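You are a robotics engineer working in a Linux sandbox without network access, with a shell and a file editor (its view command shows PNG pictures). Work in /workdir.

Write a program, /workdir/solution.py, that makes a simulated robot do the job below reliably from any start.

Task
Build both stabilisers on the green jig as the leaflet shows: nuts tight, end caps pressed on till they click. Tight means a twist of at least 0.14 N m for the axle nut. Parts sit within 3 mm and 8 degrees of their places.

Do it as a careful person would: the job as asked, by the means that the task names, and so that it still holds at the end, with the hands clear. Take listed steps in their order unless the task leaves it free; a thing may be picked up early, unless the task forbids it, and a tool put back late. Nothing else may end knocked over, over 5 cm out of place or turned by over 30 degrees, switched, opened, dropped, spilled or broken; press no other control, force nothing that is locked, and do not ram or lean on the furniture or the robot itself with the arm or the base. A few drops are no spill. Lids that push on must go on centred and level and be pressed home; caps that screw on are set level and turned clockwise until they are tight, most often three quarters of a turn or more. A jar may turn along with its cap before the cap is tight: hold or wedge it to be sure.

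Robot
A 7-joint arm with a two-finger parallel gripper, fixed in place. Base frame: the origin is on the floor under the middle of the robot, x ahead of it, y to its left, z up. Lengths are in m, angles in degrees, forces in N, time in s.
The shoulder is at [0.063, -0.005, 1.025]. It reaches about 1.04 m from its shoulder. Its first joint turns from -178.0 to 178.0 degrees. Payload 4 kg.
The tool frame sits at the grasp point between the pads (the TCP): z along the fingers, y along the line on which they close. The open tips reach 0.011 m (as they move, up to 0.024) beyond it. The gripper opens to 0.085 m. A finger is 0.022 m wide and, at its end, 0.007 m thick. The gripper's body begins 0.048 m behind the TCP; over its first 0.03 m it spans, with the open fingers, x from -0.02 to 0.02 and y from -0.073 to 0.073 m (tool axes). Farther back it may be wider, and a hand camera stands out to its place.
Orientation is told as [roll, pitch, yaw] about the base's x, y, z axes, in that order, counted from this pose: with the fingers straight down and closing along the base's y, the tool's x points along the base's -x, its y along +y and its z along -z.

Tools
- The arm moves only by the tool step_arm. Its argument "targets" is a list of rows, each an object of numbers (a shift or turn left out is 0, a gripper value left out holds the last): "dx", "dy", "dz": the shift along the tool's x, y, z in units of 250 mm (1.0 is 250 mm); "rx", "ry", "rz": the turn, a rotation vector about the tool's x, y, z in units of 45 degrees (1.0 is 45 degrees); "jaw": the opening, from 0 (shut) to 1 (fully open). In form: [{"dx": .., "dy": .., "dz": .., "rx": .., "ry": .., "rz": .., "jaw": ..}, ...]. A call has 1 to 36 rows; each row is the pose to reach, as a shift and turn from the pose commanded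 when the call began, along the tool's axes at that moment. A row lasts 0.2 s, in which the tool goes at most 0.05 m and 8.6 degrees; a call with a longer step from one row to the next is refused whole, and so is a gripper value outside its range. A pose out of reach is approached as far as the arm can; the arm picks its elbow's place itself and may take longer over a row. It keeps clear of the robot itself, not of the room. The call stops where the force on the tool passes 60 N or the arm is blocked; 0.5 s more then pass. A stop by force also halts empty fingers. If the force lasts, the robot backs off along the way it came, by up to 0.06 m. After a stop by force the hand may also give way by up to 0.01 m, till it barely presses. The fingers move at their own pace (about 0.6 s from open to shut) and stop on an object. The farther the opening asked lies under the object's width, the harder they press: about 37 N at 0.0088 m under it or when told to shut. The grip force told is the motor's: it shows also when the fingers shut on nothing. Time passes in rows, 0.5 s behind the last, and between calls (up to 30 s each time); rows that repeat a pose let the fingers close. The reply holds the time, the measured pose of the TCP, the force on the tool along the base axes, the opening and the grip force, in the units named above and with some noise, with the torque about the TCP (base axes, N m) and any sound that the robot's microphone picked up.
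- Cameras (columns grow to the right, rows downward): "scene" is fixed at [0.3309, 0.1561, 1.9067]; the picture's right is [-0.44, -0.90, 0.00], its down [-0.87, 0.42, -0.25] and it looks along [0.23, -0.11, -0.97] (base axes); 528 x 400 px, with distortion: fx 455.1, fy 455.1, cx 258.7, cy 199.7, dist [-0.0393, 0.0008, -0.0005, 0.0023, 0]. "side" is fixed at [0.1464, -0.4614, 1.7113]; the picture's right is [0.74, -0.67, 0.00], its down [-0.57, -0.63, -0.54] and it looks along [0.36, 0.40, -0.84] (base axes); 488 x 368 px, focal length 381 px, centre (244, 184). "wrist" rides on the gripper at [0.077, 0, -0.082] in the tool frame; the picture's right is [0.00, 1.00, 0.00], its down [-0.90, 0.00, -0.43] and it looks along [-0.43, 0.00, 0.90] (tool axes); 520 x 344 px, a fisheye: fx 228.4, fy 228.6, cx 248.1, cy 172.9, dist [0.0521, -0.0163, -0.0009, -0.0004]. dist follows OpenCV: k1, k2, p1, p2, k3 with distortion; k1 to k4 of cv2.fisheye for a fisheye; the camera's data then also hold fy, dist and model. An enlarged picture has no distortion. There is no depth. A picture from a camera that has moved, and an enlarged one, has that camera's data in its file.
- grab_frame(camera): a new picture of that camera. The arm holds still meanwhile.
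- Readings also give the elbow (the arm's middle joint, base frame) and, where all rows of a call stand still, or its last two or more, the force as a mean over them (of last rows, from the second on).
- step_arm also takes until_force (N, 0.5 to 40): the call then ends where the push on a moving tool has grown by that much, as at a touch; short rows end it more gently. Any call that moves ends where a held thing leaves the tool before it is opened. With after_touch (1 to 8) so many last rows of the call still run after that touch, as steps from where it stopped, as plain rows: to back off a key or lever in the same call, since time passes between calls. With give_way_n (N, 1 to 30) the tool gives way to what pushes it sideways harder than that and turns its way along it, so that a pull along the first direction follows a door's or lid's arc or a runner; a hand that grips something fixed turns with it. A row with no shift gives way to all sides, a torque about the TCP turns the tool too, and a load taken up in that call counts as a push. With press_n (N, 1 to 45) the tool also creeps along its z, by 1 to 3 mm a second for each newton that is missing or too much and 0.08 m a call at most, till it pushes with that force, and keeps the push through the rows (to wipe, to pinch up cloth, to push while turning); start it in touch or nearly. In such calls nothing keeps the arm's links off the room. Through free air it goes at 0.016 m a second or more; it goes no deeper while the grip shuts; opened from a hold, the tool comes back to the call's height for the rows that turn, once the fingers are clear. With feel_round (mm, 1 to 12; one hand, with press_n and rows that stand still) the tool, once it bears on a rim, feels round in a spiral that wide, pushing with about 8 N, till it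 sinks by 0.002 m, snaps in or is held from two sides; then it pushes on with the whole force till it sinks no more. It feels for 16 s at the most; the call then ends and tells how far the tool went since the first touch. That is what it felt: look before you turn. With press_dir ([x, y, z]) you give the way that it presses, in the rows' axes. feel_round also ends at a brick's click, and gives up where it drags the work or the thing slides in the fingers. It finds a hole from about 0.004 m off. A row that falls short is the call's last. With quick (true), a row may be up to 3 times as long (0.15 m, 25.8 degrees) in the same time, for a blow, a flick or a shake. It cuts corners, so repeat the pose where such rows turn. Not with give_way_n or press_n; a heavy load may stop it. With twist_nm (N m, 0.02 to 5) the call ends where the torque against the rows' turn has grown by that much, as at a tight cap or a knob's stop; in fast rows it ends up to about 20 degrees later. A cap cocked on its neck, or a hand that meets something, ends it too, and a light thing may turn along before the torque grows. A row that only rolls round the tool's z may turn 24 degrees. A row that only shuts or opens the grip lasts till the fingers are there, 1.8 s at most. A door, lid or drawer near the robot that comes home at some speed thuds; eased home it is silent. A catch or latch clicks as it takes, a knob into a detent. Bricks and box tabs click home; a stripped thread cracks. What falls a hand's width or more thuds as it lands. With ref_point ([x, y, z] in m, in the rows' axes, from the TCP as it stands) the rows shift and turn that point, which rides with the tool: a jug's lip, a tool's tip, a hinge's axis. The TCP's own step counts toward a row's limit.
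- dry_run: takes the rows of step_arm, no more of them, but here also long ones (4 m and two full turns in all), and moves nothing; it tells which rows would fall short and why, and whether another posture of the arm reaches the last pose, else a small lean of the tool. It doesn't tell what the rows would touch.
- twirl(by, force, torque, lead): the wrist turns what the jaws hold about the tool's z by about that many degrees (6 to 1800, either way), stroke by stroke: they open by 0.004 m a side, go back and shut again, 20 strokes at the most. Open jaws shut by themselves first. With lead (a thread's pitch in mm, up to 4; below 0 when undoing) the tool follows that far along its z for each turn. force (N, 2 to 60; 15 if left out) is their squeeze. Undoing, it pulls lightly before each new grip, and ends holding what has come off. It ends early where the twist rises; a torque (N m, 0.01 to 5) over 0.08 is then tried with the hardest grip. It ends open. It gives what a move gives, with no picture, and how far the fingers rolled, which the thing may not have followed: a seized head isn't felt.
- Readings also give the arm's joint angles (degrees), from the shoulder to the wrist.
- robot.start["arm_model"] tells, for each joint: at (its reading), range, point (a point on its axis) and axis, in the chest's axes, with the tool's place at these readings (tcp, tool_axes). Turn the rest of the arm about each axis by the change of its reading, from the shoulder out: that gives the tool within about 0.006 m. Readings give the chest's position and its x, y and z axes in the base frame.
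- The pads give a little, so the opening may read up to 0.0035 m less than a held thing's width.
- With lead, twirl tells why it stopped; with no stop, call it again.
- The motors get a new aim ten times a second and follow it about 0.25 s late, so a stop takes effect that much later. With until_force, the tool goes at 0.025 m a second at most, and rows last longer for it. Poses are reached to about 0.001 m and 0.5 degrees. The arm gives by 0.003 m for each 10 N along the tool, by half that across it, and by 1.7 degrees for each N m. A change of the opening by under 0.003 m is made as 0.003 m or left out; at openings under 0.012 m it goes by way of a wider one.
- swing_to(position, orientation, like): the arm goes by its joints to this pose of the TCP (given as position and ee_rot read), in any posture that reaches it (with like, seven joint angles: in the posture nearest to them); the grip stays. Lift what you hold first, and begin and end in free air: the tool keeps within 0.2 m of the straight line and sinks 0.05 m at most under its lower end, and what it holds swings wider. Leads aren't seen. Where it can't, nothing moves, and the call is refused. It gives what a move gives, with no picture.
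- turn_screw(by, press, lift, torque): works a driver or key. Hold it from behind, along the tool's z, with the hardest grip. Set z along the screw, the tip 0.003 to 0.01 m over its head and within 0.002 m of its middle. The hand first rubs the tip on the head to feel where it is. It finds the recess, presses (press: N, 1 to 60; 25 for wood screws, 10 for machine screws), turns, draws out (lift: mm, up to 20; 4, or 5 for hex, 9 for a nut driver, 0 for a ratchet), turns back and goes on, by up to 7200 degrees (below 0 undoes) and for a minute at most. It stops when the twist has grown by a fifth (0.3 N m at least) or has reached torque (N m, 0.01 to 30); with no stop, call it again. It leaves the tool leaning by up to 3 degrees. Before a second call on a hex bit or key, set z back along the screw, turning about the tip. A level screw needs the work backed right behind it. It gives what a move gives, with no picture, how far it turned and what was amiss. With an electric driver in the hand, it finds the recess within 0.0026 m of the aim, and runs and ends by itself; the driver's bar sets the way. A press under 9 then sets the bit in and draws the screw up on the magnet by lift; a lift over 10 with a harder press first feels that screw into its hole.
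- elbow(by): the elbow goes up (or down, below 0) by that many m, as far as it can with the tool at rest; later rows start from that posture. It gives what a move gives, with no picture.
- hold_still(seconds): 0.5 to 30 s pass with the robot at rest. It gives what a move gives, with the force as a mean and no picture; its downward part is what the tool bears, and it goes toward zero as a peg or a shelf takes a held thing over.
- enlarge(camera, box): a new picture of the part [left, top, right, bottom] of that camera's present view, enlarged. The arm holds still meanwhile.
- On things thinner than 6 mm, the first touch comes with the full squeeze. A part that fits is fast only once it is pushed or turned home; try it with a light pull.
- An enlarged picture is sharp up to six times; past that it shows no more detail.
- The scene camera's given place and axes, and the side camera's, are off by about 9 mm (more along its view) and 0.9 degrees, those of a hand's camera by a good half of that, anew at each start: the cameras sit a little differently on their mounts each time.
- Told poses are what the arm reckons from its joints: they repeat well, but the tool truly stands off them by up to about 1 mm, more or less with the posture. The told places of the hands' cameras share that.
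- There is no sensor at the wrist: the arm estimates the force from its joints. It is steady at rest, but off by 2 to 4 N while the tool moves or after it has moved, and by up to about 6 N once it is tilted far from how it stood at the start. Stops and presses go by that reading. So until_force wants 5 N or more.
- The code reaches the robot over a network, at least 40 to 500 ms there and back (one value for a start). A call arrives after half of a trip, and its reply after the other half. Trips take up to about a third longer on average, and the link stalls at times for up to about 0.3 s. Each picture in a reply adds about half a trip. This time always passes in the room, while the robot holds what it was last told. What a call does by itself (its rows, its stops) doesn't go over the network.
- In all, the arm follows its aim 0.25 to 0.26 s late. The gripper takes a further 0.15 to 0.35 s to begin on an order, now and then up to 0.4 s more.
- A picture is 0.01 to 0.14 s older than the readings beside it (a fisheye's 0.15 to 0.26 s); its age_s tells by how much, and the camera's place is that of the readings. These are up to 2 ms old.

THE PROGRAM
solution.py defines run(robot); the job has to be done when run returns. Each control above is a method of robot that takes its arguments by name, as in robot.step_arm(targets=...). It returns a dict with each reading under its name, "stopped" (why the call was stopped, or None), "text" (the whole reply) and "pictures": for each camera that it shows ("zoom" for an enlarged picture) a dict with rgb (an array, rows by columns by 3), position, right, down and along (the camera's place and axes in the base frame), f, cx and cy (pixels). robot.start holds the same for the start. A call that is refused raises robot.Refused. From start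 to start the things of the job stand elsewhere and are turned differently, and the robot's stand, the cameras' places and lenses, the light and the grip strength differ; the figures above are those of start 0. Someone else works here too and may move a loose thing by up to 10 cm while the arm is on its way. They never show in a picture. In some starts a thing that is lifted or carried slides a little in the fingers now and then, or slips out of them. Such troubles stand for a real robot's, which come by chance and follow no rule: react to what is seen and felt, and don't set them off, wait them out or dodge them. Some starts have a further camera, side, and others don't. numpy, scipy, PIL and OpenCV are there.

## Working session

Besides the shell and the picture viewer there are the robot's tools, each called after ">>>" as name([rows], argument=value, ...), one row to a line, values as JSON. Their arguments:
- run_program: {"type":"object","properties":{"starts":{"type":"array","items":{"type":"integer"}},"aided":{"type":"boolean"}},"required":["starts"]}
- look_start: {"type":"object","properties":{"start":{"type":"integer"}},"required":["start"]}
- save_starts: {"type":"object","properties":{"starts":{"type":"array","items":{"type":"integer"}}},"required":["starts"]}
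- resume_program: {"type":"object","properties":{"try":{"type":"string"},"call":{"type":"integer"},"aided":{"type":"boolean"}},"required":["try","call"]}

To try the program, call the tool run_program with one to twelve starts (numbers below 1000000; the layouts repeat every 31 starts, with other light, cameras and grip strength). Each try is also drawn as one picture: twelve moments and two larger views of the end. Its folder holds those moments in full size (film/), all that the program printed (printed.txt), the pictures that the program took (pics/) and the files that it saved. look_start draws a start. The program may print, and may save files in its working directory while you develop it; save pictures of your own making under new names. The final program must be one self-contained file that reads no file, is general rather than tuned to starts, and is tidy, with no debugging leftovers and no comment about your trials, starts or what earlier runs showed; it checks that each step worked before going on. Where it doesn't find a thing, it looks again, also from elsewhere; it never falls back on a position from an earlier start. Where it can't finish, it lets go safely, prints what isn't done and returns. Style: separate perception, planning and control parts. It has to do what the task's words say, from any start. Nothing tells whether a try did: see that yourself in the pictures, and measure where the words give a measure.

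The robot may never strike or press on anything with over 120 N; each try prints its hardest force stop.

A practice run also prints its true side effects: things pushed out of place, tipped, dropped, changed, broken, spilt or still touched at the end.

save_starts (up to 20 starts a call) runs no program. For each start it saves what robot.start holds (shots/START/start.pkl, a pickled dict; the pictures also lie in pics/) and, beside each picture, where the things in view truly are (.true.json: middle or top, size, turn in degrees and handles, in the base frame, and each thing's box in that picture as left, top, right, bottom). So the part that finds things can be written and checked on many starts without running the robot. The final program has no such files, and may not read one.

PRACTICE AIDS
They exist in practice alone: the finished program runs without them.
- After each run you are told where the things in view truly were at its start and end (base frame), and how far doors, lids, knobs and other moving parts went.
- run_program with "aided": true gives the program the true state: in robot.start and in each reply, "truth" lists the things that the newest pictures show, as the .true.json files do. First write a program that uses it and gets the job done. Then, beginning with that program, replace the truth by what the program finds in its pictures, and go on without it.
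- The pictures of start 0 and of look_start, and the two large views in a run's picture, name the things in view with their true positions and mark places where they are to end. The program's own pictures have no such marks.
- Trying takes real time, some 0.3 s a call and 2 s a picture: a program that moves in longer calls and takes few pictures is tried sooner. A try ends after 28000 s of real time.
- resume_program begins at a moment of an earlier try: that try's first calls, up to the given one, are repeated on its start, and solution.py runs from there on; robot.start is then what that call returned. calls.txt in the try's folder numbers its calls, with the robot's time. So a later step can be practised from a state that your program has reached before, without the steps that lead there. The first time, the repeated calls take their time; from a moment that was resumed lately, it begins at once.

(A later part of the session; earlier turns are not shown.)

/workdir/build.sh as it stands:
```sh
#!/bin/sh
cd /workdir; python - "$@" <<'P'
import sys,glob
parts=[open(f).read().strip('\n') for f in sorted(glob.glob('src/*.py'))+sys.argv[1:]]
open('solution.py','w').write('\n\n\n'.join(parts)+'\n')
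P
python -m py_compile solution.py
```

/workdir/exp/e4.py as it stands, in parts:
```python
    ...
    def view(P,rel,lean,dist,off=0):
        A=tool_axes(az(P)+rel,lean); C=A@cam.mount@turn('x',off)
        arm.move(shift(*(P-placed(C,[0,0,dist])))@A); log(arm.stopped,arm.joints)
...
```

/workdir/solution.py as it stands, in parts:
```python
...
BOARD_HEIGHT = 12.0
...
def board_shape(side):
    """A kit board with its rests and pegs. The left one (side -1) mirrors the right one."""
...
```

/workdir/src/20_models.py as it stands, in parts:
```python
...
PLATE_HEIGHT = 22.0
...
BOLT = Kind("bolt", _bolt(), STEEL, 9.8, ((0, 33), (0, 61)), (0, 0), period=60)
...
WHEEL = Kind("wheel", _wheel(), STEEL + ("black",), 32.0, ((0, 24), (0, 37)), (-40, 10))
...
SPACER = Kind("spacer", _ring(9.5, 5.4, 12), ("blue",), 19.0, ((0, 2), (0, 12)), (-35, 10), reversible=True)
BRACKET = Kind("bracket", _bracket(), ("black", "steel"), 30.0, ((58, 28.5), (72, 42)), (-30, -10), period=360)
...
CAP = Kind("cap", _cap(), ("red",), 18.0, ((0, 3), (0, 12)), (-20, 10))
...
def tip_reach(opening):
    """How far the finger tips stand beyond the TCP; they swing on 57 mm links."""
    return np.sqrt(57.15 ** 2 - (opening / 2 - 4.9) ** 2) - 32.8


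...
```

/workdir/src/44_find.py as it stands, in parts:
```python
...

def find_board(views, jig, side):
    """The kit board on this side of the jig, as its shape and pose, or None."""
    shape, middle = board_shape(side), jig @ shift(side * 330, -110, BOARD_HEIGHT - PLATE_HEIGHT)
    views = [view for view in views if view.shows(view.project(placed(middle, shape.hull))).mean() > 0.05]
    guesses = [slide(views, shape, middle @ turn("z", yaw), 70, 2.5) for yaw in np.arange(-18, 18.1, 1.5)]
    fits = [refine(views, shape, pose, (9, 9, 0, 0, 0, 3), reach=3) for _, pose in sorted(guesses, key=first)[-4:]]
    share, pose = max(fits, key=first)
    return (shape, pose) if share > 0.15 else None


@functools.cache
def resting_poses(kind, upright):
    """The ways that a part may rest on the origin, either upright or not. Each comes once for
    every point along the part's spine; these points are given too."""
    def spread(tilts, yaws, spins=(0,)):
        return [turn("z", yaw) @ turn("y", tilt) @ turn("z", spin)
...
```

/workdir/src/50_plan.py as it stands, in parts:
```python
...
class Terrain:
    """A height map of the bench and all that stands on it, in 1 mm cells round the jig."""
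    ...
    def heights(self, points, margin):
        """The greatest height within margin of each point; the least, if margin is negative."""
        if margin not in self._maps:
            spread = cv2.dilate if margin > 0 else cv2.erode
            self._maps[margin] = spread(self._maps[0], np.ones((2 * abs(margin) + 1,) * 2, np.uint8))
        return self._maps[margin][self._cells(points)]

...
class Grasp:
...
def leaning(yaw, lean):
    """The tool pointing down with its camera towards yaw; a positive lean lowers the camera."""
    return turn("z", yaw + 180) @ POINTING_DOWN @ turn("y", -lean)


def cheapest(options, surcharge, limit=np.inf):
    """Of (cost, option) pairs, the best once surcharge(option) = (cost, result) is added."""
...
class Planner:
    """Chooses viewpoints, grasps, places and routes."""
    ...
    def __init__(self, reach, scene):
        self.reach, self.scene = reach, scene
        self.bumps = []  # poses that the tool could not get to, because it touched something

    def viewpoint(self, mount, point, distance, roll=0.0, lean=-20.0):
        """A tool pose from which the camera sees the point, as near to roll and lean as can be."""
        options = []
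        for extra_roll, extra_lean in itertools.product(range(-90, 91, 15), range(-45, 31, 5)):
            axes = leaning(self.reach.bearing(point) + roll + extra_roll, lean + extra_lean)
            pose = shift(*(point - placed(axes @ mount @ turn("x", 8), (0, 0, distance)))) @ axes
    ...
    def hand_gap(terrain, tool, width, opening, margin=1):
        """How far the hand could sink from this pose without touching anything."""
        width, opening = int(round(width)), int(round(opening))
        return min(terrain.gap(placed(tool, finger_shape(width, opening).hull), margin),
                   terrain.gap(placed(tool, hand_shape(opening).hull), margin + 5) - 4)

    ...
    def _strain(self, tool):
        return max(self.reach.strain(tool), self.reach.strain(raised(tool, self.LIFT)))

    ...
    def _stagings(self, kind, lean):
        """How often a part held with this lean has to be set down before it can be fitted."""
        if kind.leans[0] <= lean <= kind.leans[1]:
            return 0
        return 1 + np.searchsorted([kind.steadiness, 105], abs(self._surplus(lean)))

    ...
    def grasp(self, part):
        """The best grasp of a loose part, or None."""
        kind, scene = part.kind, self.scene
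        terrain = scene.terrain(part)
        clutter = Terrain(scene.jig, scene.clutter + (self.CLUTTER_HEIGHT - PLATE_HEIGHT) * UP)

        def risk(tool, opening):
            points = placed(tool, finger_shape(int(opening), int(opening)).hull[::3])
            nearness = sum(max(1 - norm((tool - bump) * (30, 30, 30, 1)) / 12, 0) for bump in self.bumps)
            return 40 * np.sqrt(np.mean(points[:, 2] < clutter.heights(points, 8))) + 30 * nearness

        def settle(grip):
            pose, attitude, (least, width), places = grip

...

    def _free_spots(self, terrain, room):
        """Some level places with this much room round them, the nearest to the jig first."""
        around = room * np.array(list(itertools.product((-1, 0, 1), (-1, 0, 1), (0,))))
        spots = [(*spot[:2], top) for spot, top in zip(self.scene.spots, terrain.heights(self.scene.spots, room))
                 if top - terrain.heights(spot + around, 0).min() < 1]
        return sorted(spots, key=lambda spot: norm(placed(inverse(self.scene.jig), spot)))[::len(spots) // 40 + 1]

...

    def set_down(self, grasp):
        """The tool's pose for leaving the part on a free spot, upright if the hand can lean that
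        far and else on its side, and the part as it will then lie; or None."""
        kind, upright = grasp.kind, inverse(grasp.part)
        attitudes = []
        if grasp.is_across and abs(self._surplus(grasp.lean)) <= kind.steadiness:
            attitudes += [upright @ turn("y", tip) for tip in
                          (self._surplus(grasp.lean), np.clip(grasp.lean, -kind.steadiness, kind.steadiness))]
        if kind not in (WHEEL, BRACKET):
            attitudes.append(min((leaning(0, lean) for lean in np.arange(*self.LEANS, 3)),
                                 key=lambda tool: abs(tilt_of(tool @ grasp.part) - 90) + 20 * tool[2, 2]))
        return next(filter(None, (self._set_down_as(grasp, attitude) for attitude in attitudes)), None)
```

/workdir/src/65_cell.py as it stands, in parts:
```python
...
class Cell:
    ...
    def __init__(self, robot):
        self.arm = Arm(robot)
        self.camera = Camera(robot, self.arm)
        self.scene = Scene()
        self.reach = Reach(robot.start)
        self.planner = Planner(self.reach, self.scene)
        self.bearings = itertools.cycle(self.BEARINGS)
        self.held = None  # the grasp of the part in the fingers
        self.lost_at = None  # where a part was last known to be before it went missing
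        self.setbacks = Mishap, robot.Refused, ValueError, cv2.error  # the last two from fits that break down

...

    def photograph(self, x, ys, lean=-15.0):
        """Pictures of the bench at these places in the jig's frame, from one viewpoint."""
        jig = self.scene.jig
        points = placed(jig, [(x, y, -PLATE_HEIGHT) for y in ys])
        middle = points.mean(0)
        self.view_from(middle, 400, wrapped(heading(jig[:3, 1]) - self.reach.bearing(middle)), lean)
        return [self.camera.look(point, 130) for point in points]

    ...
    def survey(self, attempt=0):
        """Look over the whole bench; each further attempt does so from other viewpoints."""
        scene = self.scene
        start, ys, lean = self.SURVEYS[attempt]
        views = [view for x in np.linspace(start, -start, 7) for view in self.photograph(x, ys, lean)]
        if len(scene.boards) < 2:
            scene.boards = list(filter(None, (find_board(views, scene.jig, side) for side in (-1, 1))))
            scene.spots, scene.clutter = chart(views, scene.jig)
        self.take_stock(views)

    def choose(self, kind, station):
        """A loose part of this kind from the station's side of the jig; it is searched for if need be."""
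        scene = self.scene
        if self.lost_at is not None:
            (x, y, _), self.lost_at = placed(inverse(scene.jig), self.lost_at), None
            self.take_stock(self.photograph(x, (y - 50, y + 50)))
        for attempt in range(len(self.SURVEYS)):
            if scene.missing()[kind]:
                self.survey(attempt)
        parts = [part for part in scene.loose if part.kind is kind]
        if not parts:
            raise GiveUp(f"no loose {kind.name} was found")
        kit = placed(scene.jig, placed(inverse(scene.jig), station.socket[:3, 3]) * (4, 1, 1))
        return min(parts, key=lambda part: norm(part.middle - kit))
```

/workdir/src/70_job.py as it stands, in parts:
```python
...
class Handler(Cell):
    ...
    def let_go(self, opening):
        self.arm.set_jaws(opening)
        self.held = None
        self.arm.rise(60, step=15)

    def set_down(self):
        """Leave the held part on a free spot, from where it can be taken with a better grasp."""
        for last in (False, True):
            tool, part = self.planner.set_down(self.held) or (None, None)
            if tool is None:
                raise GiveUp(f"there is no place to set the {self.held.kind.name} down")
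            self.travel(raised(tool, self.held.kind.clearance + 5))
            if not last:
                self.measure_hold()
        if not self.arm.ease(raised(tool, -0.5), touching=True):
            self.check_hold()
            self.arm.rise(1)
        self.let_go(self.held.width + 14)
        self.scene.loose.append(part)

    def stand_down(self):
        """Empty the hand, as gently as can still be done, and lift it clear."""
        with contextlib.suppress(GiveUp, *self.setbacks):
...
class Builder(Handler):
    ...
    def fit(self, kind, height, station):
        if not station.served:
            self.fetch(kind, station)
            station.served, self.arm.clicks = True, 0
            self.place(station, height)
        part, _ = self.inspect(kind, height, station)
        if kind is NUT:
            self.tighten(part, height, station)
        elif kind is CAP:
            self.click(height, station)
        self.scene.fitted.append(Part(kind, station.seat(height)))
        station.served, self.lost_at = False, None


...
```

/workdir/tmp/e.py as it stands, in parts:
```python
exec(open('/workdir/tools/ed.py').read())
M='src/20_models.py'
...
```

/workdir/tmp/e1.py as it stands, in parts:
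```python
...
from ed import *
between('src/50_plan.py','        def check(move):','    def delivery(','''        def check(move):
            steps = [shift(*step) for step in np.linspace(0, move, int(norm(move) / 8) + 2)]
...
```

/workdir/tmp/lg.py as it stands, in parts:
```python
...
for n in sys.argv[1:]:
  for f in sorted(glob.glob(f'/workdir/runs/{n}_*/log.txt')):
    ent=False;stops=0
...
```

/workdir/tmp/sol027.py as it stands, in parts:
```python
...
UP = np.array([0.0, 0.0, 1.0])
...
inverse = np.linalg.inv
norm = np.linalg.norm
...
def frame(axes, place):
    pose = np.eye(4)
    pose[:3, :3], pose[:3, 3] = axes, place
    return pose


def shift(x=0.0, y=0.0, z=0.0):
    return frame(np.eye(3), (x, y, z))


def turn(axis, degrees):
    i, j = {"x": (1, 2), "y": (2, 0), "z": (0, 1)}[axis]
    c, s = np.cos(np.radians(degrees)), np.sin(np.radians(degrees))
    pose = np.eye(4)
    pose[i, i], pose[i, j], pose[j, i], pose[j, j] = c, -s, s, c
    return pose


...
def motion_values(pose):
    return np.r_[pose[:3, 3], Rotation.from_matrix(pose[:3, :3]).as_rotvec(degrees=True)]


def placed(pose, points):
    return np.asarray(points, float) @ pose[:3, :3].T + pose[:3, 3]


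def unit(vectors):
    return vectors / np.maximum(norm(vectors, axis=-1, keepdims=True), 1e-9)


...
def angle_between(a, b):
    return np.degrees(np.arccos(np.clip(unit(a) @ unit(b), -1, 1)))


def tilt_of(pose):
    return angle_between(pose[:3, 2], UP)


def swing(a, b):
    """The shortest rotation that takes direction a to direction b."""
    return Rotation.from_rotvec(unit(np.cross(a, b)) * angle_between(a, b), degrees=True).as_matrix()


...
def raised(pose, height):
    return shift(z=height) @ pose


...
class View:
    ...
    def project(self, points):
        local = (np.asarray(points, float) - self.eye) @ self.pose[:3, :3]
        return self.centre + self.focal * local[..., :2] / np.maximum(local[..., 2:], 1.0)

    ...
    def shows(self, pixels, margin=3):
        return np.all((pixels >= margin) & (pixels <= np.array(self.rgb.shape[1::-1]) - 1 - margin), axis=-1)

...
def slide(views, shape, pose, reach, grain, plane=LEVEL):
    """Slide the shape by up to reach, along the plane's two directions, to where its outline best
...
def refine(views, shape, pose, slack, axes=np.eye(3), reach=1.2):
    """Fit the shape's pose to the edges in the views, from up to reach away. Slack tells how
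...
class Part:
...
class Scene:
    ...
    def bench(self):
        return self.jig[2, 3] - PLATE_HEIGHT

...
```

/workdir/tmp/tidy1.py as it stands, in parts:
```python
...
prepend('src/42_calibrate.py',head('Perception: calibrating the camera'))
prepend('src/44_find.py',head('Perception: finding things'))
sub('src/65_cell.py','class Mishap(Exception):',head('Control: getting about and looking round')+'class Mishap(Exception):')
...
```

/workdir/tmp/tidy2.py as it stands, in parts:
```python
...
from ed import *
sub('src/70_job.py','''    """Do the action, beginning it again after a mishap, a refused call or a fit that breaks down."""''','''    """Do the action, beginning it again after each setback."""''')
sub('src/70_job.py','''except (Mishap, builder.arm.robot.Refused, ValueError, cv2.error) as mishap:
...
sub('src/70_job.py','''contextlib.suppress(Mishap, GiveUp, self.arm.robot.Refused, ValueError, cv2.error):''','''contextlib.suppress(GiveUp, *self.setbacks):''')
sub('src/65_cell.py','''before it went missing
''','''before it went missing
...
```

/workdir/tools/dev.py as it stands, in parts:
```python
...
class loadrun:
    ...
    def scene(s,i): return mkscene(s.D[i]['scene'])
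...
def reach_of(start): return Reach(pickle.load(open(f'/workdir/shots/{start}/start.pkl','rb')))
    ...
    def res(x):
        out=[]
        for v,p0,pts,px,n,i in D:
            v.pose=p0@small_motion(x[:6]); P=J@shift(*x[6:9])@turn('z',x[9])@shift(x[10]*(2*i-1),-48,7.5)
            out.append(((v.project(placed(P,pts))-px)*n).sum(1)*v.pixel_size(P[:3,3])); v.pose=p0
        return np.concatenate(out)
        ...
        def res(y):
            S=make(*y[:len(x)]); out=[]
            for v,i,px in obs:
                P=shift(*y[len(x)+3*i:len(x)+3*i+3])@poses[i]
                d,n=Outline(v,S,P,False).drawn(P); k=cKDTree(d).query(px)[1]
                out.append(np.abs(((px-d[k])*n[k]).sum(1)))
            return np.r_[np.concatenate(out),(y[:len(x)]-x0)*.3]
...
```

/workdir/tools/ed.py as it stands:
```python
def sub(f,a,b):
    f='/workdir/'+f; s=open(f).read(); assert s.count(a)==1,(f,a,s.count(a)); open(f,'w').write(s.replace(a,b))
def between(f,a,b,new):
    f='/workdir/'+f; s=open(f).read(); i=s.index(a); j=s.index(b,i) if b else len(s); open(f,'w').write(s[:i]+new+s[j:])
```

View /workdir/tmp/a.png

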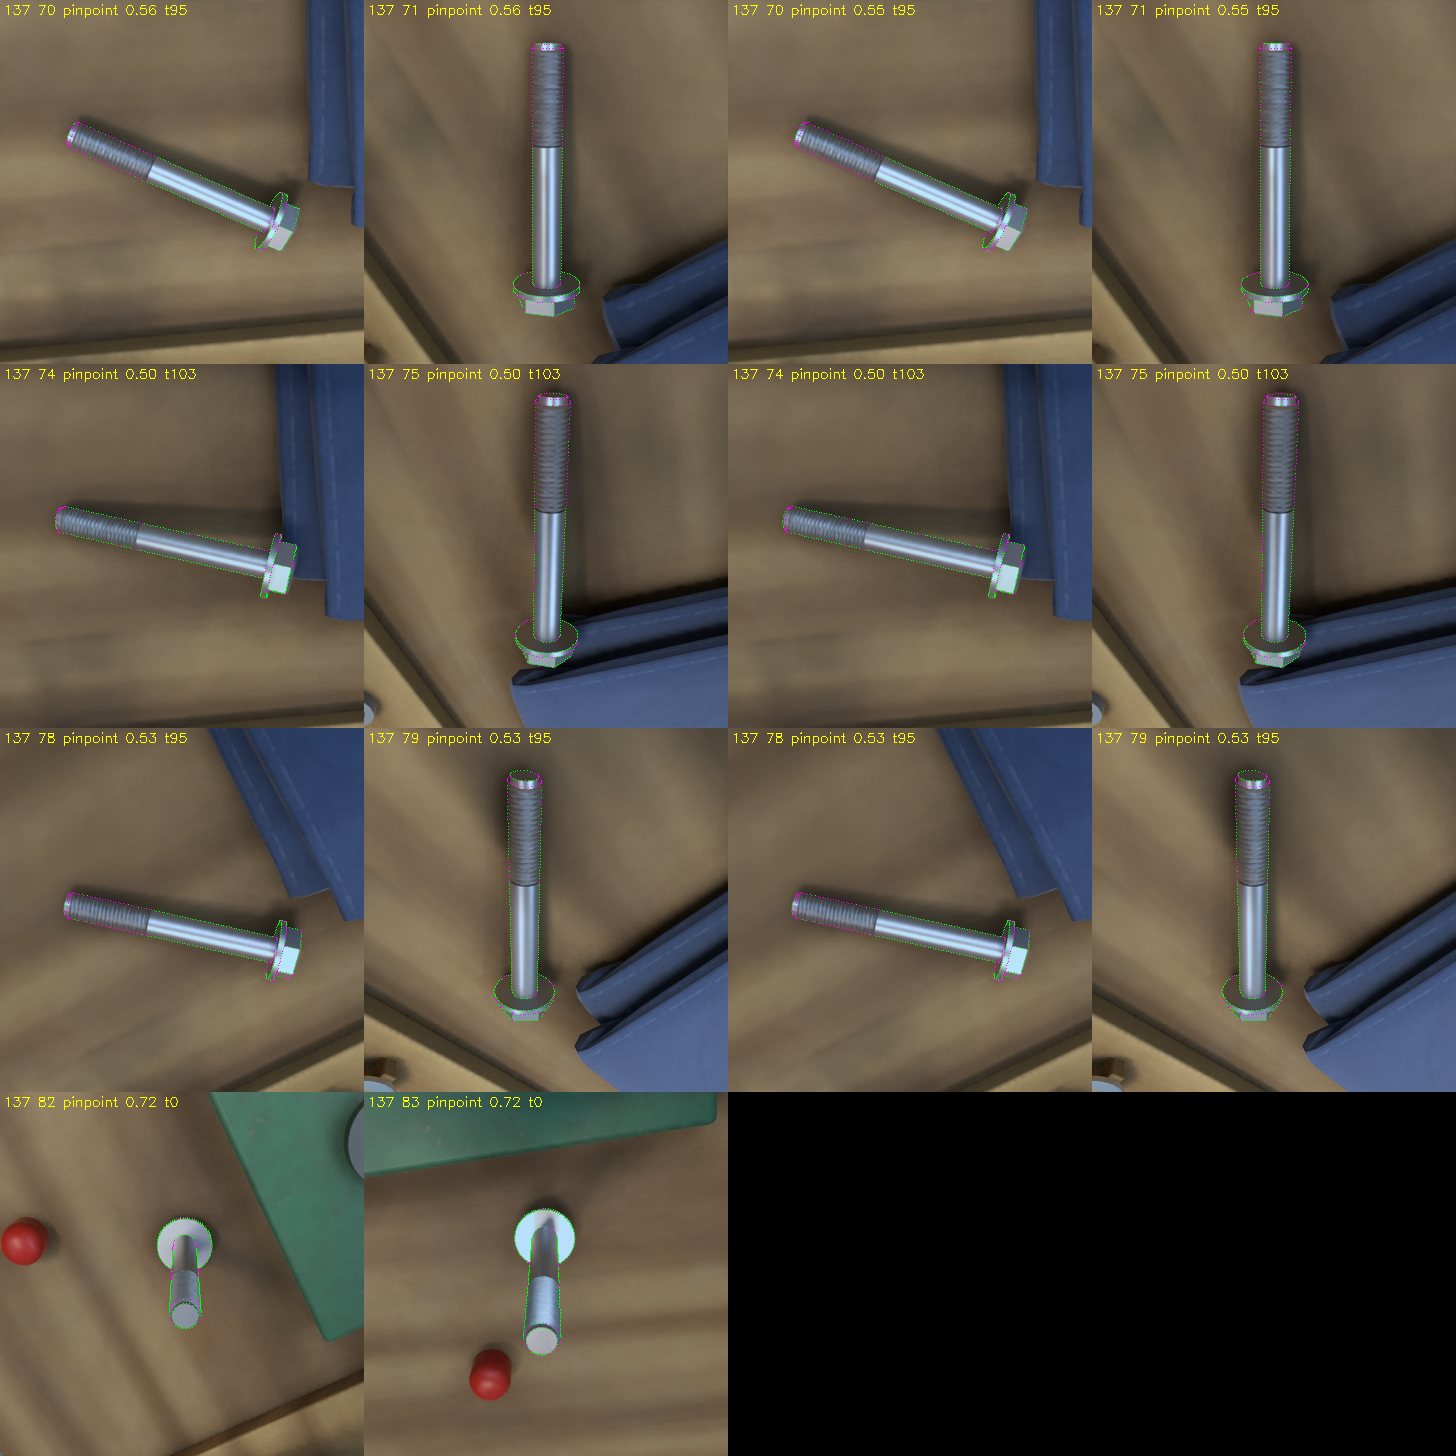

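```bash
cd /workdir && cp -r src tmp/src_027 && python - <<'E'
exec(open('tools/ed.py').read())
f='src/50_plan.py'
sub(f,'''        self.bumps = []  # poses that the tool could not get to, because it touched something
''','''        self.bumps = []  # poses that the tool could not get to, because it touched something
        self.layings = []  # poses at which the tool has laid a part on its side; none is used twice

    def _clutter(self):
        """The height map of the things that have no model."""
        return Terrain(self.scene.jig, self.scene.clutter + (self.CLUTTER_HEIGHT - PLATE_HEIGHT) * UP)
''')
sub(f,'''        kind, scene = part.kind, self.scene
        terrain = scene.terrain(part)
        clutter = Terrain(scene.jig, scene.clutter + (self.CLUTTER_HEIGHT - PLATE_HEIGHT) * UP)
''','''        kind, terrain, clutter = part.kind, self.scene.terrain(part), self._clutter()
''')
between(f,'    def _free_spots','    def set_down(self','''    def _free_spots(self, terrain):
        """Some level places with a little room round them."""
        spots = self.scene.spots
        tops = terrain.heights(spots, 20)
        spots = np.c_[spots[:, :2], tops][tops < terrain.heights(spots, -20) + 1]
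        return spots[::len(spots) // 150 + 1]

    def _has_room(self, terrain, clutter, points):
        """Whether the ground under these points is level, bare and well inside the bench."""
        bare = max(terrain.heights(points, 14).max(), clutter.heights(points, 25).max())
        return (bare < terrain.heights(points, -10).min() + 1
                and cdist(points[:, :2], self.scene.spots[:, :2]).min(1).max() < 25)

    def _settled(self, kind, pose):
        """The part as it comes to rest from this pose, if it can then be taken with a better grasp."""
        lying = tilt_of(pose) > 60
        axis = unit(pose[:3, 2] * (1, 1, 0) - 0.14 * (kind is BOLT) * UP) if lying else UP  # a bolt's tip sinks
        middle = kind.shape.middle
        part = Part(kind, frame(swing(pose[:3, 2], axis) @ pose[:3, :3], placed(pose, middle)) @ shift(*-middle))
        part.pose = raised(part.pose, -self.scene.terrain().gap(placed(part.pose, kind.shape.hull), 0))
        again = self.grasp(part)
        return part if again and again.is_across and self._stagings(kind, round(again.lean)) <= lying else None

    def _set_down_as(self, grasp, attitude):
        """Like set_down, for the tool in this attitude turned about the vertical."""
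        shape, terrain, clutter = grasp.kind.shape, self.scene.terrain(), self._clutter()
        foot = np.r_[placed(attitude @ grasp.part, shape.middle)[:2],
                     placed(attitude @ grasp.part, shape.hull)[:, 2].min()]
        tools = [shift(*spot) @ turn("z", yaw) @ shift(*-foot) @ attitude
                 for spot in self._free_spots(terrain) for yaw in range(0, 360, 20)]
        ends = np.array([grasp.tool[:2, 3], self.scene.jig[:2, 3]])
        options = [(self._strain(tool) + norm(tool[:2, 3] - ends, axis=1).sum() / 60, tool) for tool in tools]
        spent = list(self.layings)

        def check(tool):
            if any(angle_between(other[:3, 1], tool[:3, 1]) < 25 and norm((other - tool)[:3, 3]) < 80
                   for other in spent):
                return np.inf, None
            if not self._has_room(terrain, clutter, placed(tool @ grasp.part, shape.hull[::10])):
                return np.inf, None
            gap = min(self.hand_gap(ground, tool, grasp.width, grasp.width + 14, 4) for ground in (terrain, clutter))
            fall = max(1 - gap, 0)
            return fall if fall < 12 else np.inf, (tool, fall)

        for _ in range(25):
            tool, fall = cheapest(options, check)[1] or (None, 0)
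            if tool is None:
                break
            if part := self._settled(grasp.kind, tool @ grasp.part):
                return raised(tool, fall), part
            spent.append(tool)
        return None

''')
sub('src/70_job.py','''        self.let_go(self.held.width + 14)
        self.scene.loose.append(part)
''','''        self.let_go(self.held.width + 14)
        self.scene.loose.append(part)
        if tilt_of(part.pose) > 60:
            self.planner.layings.append(tool)
''')
E
cat > tmp/sd.py <<'E'
exec(open('/workdir/tools/dev.py').read())
runs=sorted(glob.glob('/workdir/runs/027_*'))[int(sys.argv[1])::2]
for d in runs:
    r=os.path.basename(d); V=loadrun(r); n=[i for i,x in enumerate(V.D) if x['tag']=='examine'][0]; sc=V.scene(n); R=reach_of(int(r.split('start')[1])%31); P=Planner(R,sc); J=inverse(sc.jig); out=[]
    for K,lean in [(BOLT,-100),(BOLT,100),(BOLT,-65),(CAP,180-25),(SPACER,-95),(WHEEL,0),(BRACKET,-15)]:
        part=[p for p in sc.loose if p.kind is K][0]; sc.loose.remove(part)
        tool=shift(0,*np.mean(K.grip,axis=0))@leaning(90,lean)@shift(0,0,4-tip_reach(K.width))
        g=Grasp(K,shift(*part.middle),inverse(tool),K.width,K.width+16,K.width-3)
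        t=time.time(); res=P.set_down(g); sc.loose.append(part)
        out.append(f"{K.name[:3]}{lean}:"+('NONE' if res is None else ','.join(str(int(x)) for x in placed(J,res[1].middle)[:2]))+f'/{time.time()-t:.0f}s')
    print(r[-3:],len(sc.spots),*out,flush=True)
E
export OMP_NUM_THREADS=1 OPENBLAS_NUM_THREADS=1; time (python tmp/sd.py 0 & python tmp/sd.py 1; wait)
```

```text
124 473 bol-100:100,-140/2s bol100:-100,-140/1s bol-65:140,-140/1s cap155:40,-160/1s spa-95:-100,-140/1s whe0:NONE/1s bra-15:-540,-160/1s
126 485 bol-100:99,-140/1s bol100:-40,-160/1s bol-65:180,60/1s cap155:-259,39/1s spa-95:-260,-80/1s whe0:NONE/1s bra-15:0,-140/1s
130 465 bol-100:100,-160/1s bol100:-100,-200/2s bol-65:119,-140/1s cap155:19,-200/1s spa-95:-99,-140/1s whe0:79,-180/1s bra-15:39,-180/0s
128 480 bol-100:79,-140/4s bol100:-60,-200/2s bol-65:239,0/1s cap155:140,-200/1s spa-95:0,-140/1s whe0:NONE/1s bra-15:-39,-140/0s
134 436 bol-100:99,-160/4s bol100:-120,-160/2s bol-65:380,-60/1s cap155:79,-200/1s spa-95:-400,-180/1s whe0:20,-180/0s bra-15:60,-140/0s
132 481 bol-100:-100,-160/1s bol100:260,-220/2s bol-65:-120,-140/1s cap155:140,-160/1s spa-95:-280,-20/1s whe0:NONE/2s bra-15:0,-140/0s
140 490 bol-100:39,-140/1s bol100:-20,-140/3s bol-65:79,-140/1s cap155:19,-140/1s spa-95:-60,-140/1s whe0:NONE/1s bra-15:-280,-20/0s
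137 501 bol-100:79,-160/1s bol100:-140,-180/2s bol-65:99,-160/1s cap155:60,-180/1s spa-95:139,-160/2s whe0:579,-180/1s bra-15:579,-140/1s
143 473 bol-100:79,-140/2s bol100:-99,-140/1s bol-65:119,-140/1s cap155:139,-199/1s spa-95:-100,-140/2s whe0:579,-159/1s bra-15:0,-220/0s
141 444 bol-100:-19,-140/1s bol100:100,-160/2s bol-65:179,80/1s cap155:20,-200/1s spa-95:260,-139/2s whe0:NONE/2s bra-15:79,-180/0s
170 469 bol-100:99,-160/2s bol100:-100,-140/1s bol-65:119,-140/1s cap155:119,-140/2s spa-95:-99,-140/1s whe0:79,-180/1s bra-15:40,-140/0s
169 500 bol-100:99,-140/3s bol100:-160,-180/1s bol-65:239,0/1s cap155:-99,-200/1s spa-95:259,-140/2s whe0:-20,-180/0s bra-15:20,-140/0s
real	0m53.159s
user	1m42.500s
sys	0m2.112s
```

```bash
cd /workdir && python - <<'E'
exec(open('tools/ed.py').read())
f='src/50_plan.py'
between(f,'    def _has_room','    def _settled','''    def _has_room(self, terrain, clutter, points):
        """Whether the ground under these points is bare, and level bench or board under most of them."""
        top = max(terrain.heights(points, 12).max(), clutter.heights(points, 25).max())
        inner = 0.65 * points + 0.35 * points.mean(0)
        return (top < terrain.heights(inner, -10).min() + 1
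                and cdist(inner[:, :2], self.scene.spots[:, :2]).min(1).max() < 25)

''')
sub(f,'''        spots = np.c_[spots[:, :2], tops][tops < terrain.heights(spots, -20) + 1]
        return spots[::len(spots) // 150 + 1]
''','''        return np.c_[spots[:, :2], tops][tops < terrain.heights(spots, -20) + 1]
''')
sub(f,'"""Some level places with a little','"""The level places with a little')
# boards are loose: measure them at every survey
f='src/44_find.py'
between(f,'def find_board','@functools.cache','''def find_board(views, shape, expected):
    """The pose of a kit board that lies about where it is expected, or None."""
    views = [view for view in views if view.shows(view.project(placed(expected, shape.hull))).mean() > 0.05]
    guesses = [slide(views, shape, expected @ turn("z", yaw), 105, 2.5) for yaw in np.arange(-18, 18.1, 1.5)]
    fits = [refine(views, shape, pose, (9, 9, 0, 0, 0, 3), reach=3) for _, pose in sorted(guesses, key=first)[-4:]]
    return max(fits, key=first)


''')
E
cat > tmp/bd.py <<'E'
exec(open('/workdir/tools/dev.py').read())
runs=sorted(sum((glob.glob(f'/workdir/runs/{n}_*') for n in ('027','022')),[]))[int(sys.argv[1])::2]
for d in runs:
    r=os.path.basename(d); V=loadrun(r); tags=''.join('p' if x['tag'].startswith(('photograph','<listcomp>')) else '.' for x in V.D)
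    import re
    out=[]
    for m in list(re.finditer('p{14,}',tags))[:4]:
        a,b=m.span(); a+=(b-a)%7; vs=[V[i] for i in range(a,a+14)]; sc=V.scene(min(b,len(V)-1)); t=time.time()
        for sh,p in sc.boards:
            s,q=find_board(vs,sh,p); out.append(f"{s:.2f}"+(str(motion_values(inverse(p)@q)[[0,1,5]].round()) if norm(q-p)>1.5 else ''))
        out.append(f'({time.time()-t:.0f}s)')
    print(r[-3:],*out,flush=True)
E
export OMP_NUM_THREADS=1 OPENBLAS_NUM_THREADS=1; sed -i 's/for K,lean in \[.*\]:/for K,lean in [(BOLT,-100),(WHEEL,0),(BRACKET,-15)]:/' tmp/sd.py; (python tmp/sd.py 0 & python tmp/sd.py 1; wait); (python tmp/bd.py 0 & python tmp/bd.py 1; wait)
```

```text
124 473 bol-100:100,-140/2s whe0:420,-120/1s bra-15:-80,-180/1s
126 485 bol-100:99,-140/2s whe0:NONE/3s bra-15:0,-140/1s
130 465 bol-100:100,-140/2s whe0:99,-180/1s bra-15:20,-180/1s
128 480 bol-100:99,-140/5s whe0:99,-180/1s bra-15:-59,-140/1s
132 481 bol-100:-119,-160/2s whe0:-260,19/2s bra-15:-280,-20/1s
134 436 bol-100:99,-140/5s whe0:39,-180/1s bra-15:60,-140/1s
137 501 bol-100:39,-140/2s whe0:579,-200/1s bra-15:-39,-140/1s
140 490 bol-100:39,-140/2s whe0:600,-200/1s bra-15:-239,0/1s
141 444 bol-100:-19,-140/1s whe0:80,-180/1s bra-15:60,-160/1s
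143 473 bol-100:99,-140/3s whe0:99,-179/1s bra-15:39,-140/1s
169 500 bol-100:99,-140/5s whe0:0,-180/1s bra-15:60,-140/1s
170 469 bol-100:99,-140/3s whe0:59,-180/1s bra-15:60,-140/1s
124 0.39 0.42 (19s)
128 0.37 0.37 (21s)
132 0.38 0.42 (18s)
t77 0.33 0.34 (20s) 0.36 0.36 (21s) 0.35 0.35 (21s) 0.43 0.42 (23s)
126 0.37 0.37 (21s)
137 0.40 0.40 (23s) 0.37[31. 10. -1.] 0.41 (22s) 0.40[31. 10. -1.] 0.39 (19s)
130 0.37 0.37 (19s)
134 0.43 0.39 (22s)
141 0.37 0.41 (21s) 0.47 0.40 (24s)
140 0.38 0.39 (24s)
169 0.43 0.39 (25s)
143 0.37 0.43 (24s)
170 0.34 0.40 (20s)
```

```bash
cd /workdir && python - <<'E'
exec(open('tools/ed.py').read())
f='src/44_find.py'
between(f,'def find_board','@functools.cache','''def find_board(views, jig, side):
    """The kit board on this side of the jig, as its shape and pose, or None."""
    shape, middle = board_shape(side), jig @ shift(side * 330, -110, BOARD_HEIGHT - PLATE_HEIGHT)
    views = [view for view in views if view.shows(view.project(placed(middle, shape.hull))).mean() > 0.05]
    fits = []
    for reach, most in ((70, 18), (130, 30)):
        guesses = [slide(views, shape, middle @ turn("z", yaw), reach, 2.5) for yaw in np.arange(-most, most + 1, 1.5)]
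        fits += [refine(views, shape, pose, (9, 9, 0, 0, 0, 3), reach=3) for _, pose in sorted(guesses, key=first)[-4:]]
        share, pose = max(fits, key=first)
        if share > 0.28:
            break
    return (shape, pose) if share > 0.15 else None


''')
f='src/65_cell.py'
sub(f,'''        if len(scene.boards) < 2:
            scene.boards''','''        if attempt == 0 or len(scene.boards) < 2:
            scene.boards''')
sub(f,'''        if self.lost_at is not None:
            (x, y, _), self.lost_at''','''        if self.lost_at is not None:
            self.losses += 1
            if self.losses % 2 == 0:  # more than this part may have been moved
                self.survey()
            (x, y, _), self.lost_at''')
sub(f,'''        self.setbacks = Mishap''','''        self.losses = 0  # how often that has happened in this step
        self.setbacks = Mishap''')
sub('src/70_job.py','''        station.served, self.lost_at = False, None
''','''        station.served, self.lost_at, self.losses = False, None, 0
''')
E
awk 'length>120{print FILENAME": "FNR}' src/*.py; ./build.sh exp/devhead.py && cp solution.py tmp/sol028.py && python -m pyflakes solution.py 2>&1 | head -5
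```

```text
python3.13: No module named pyflakes
```

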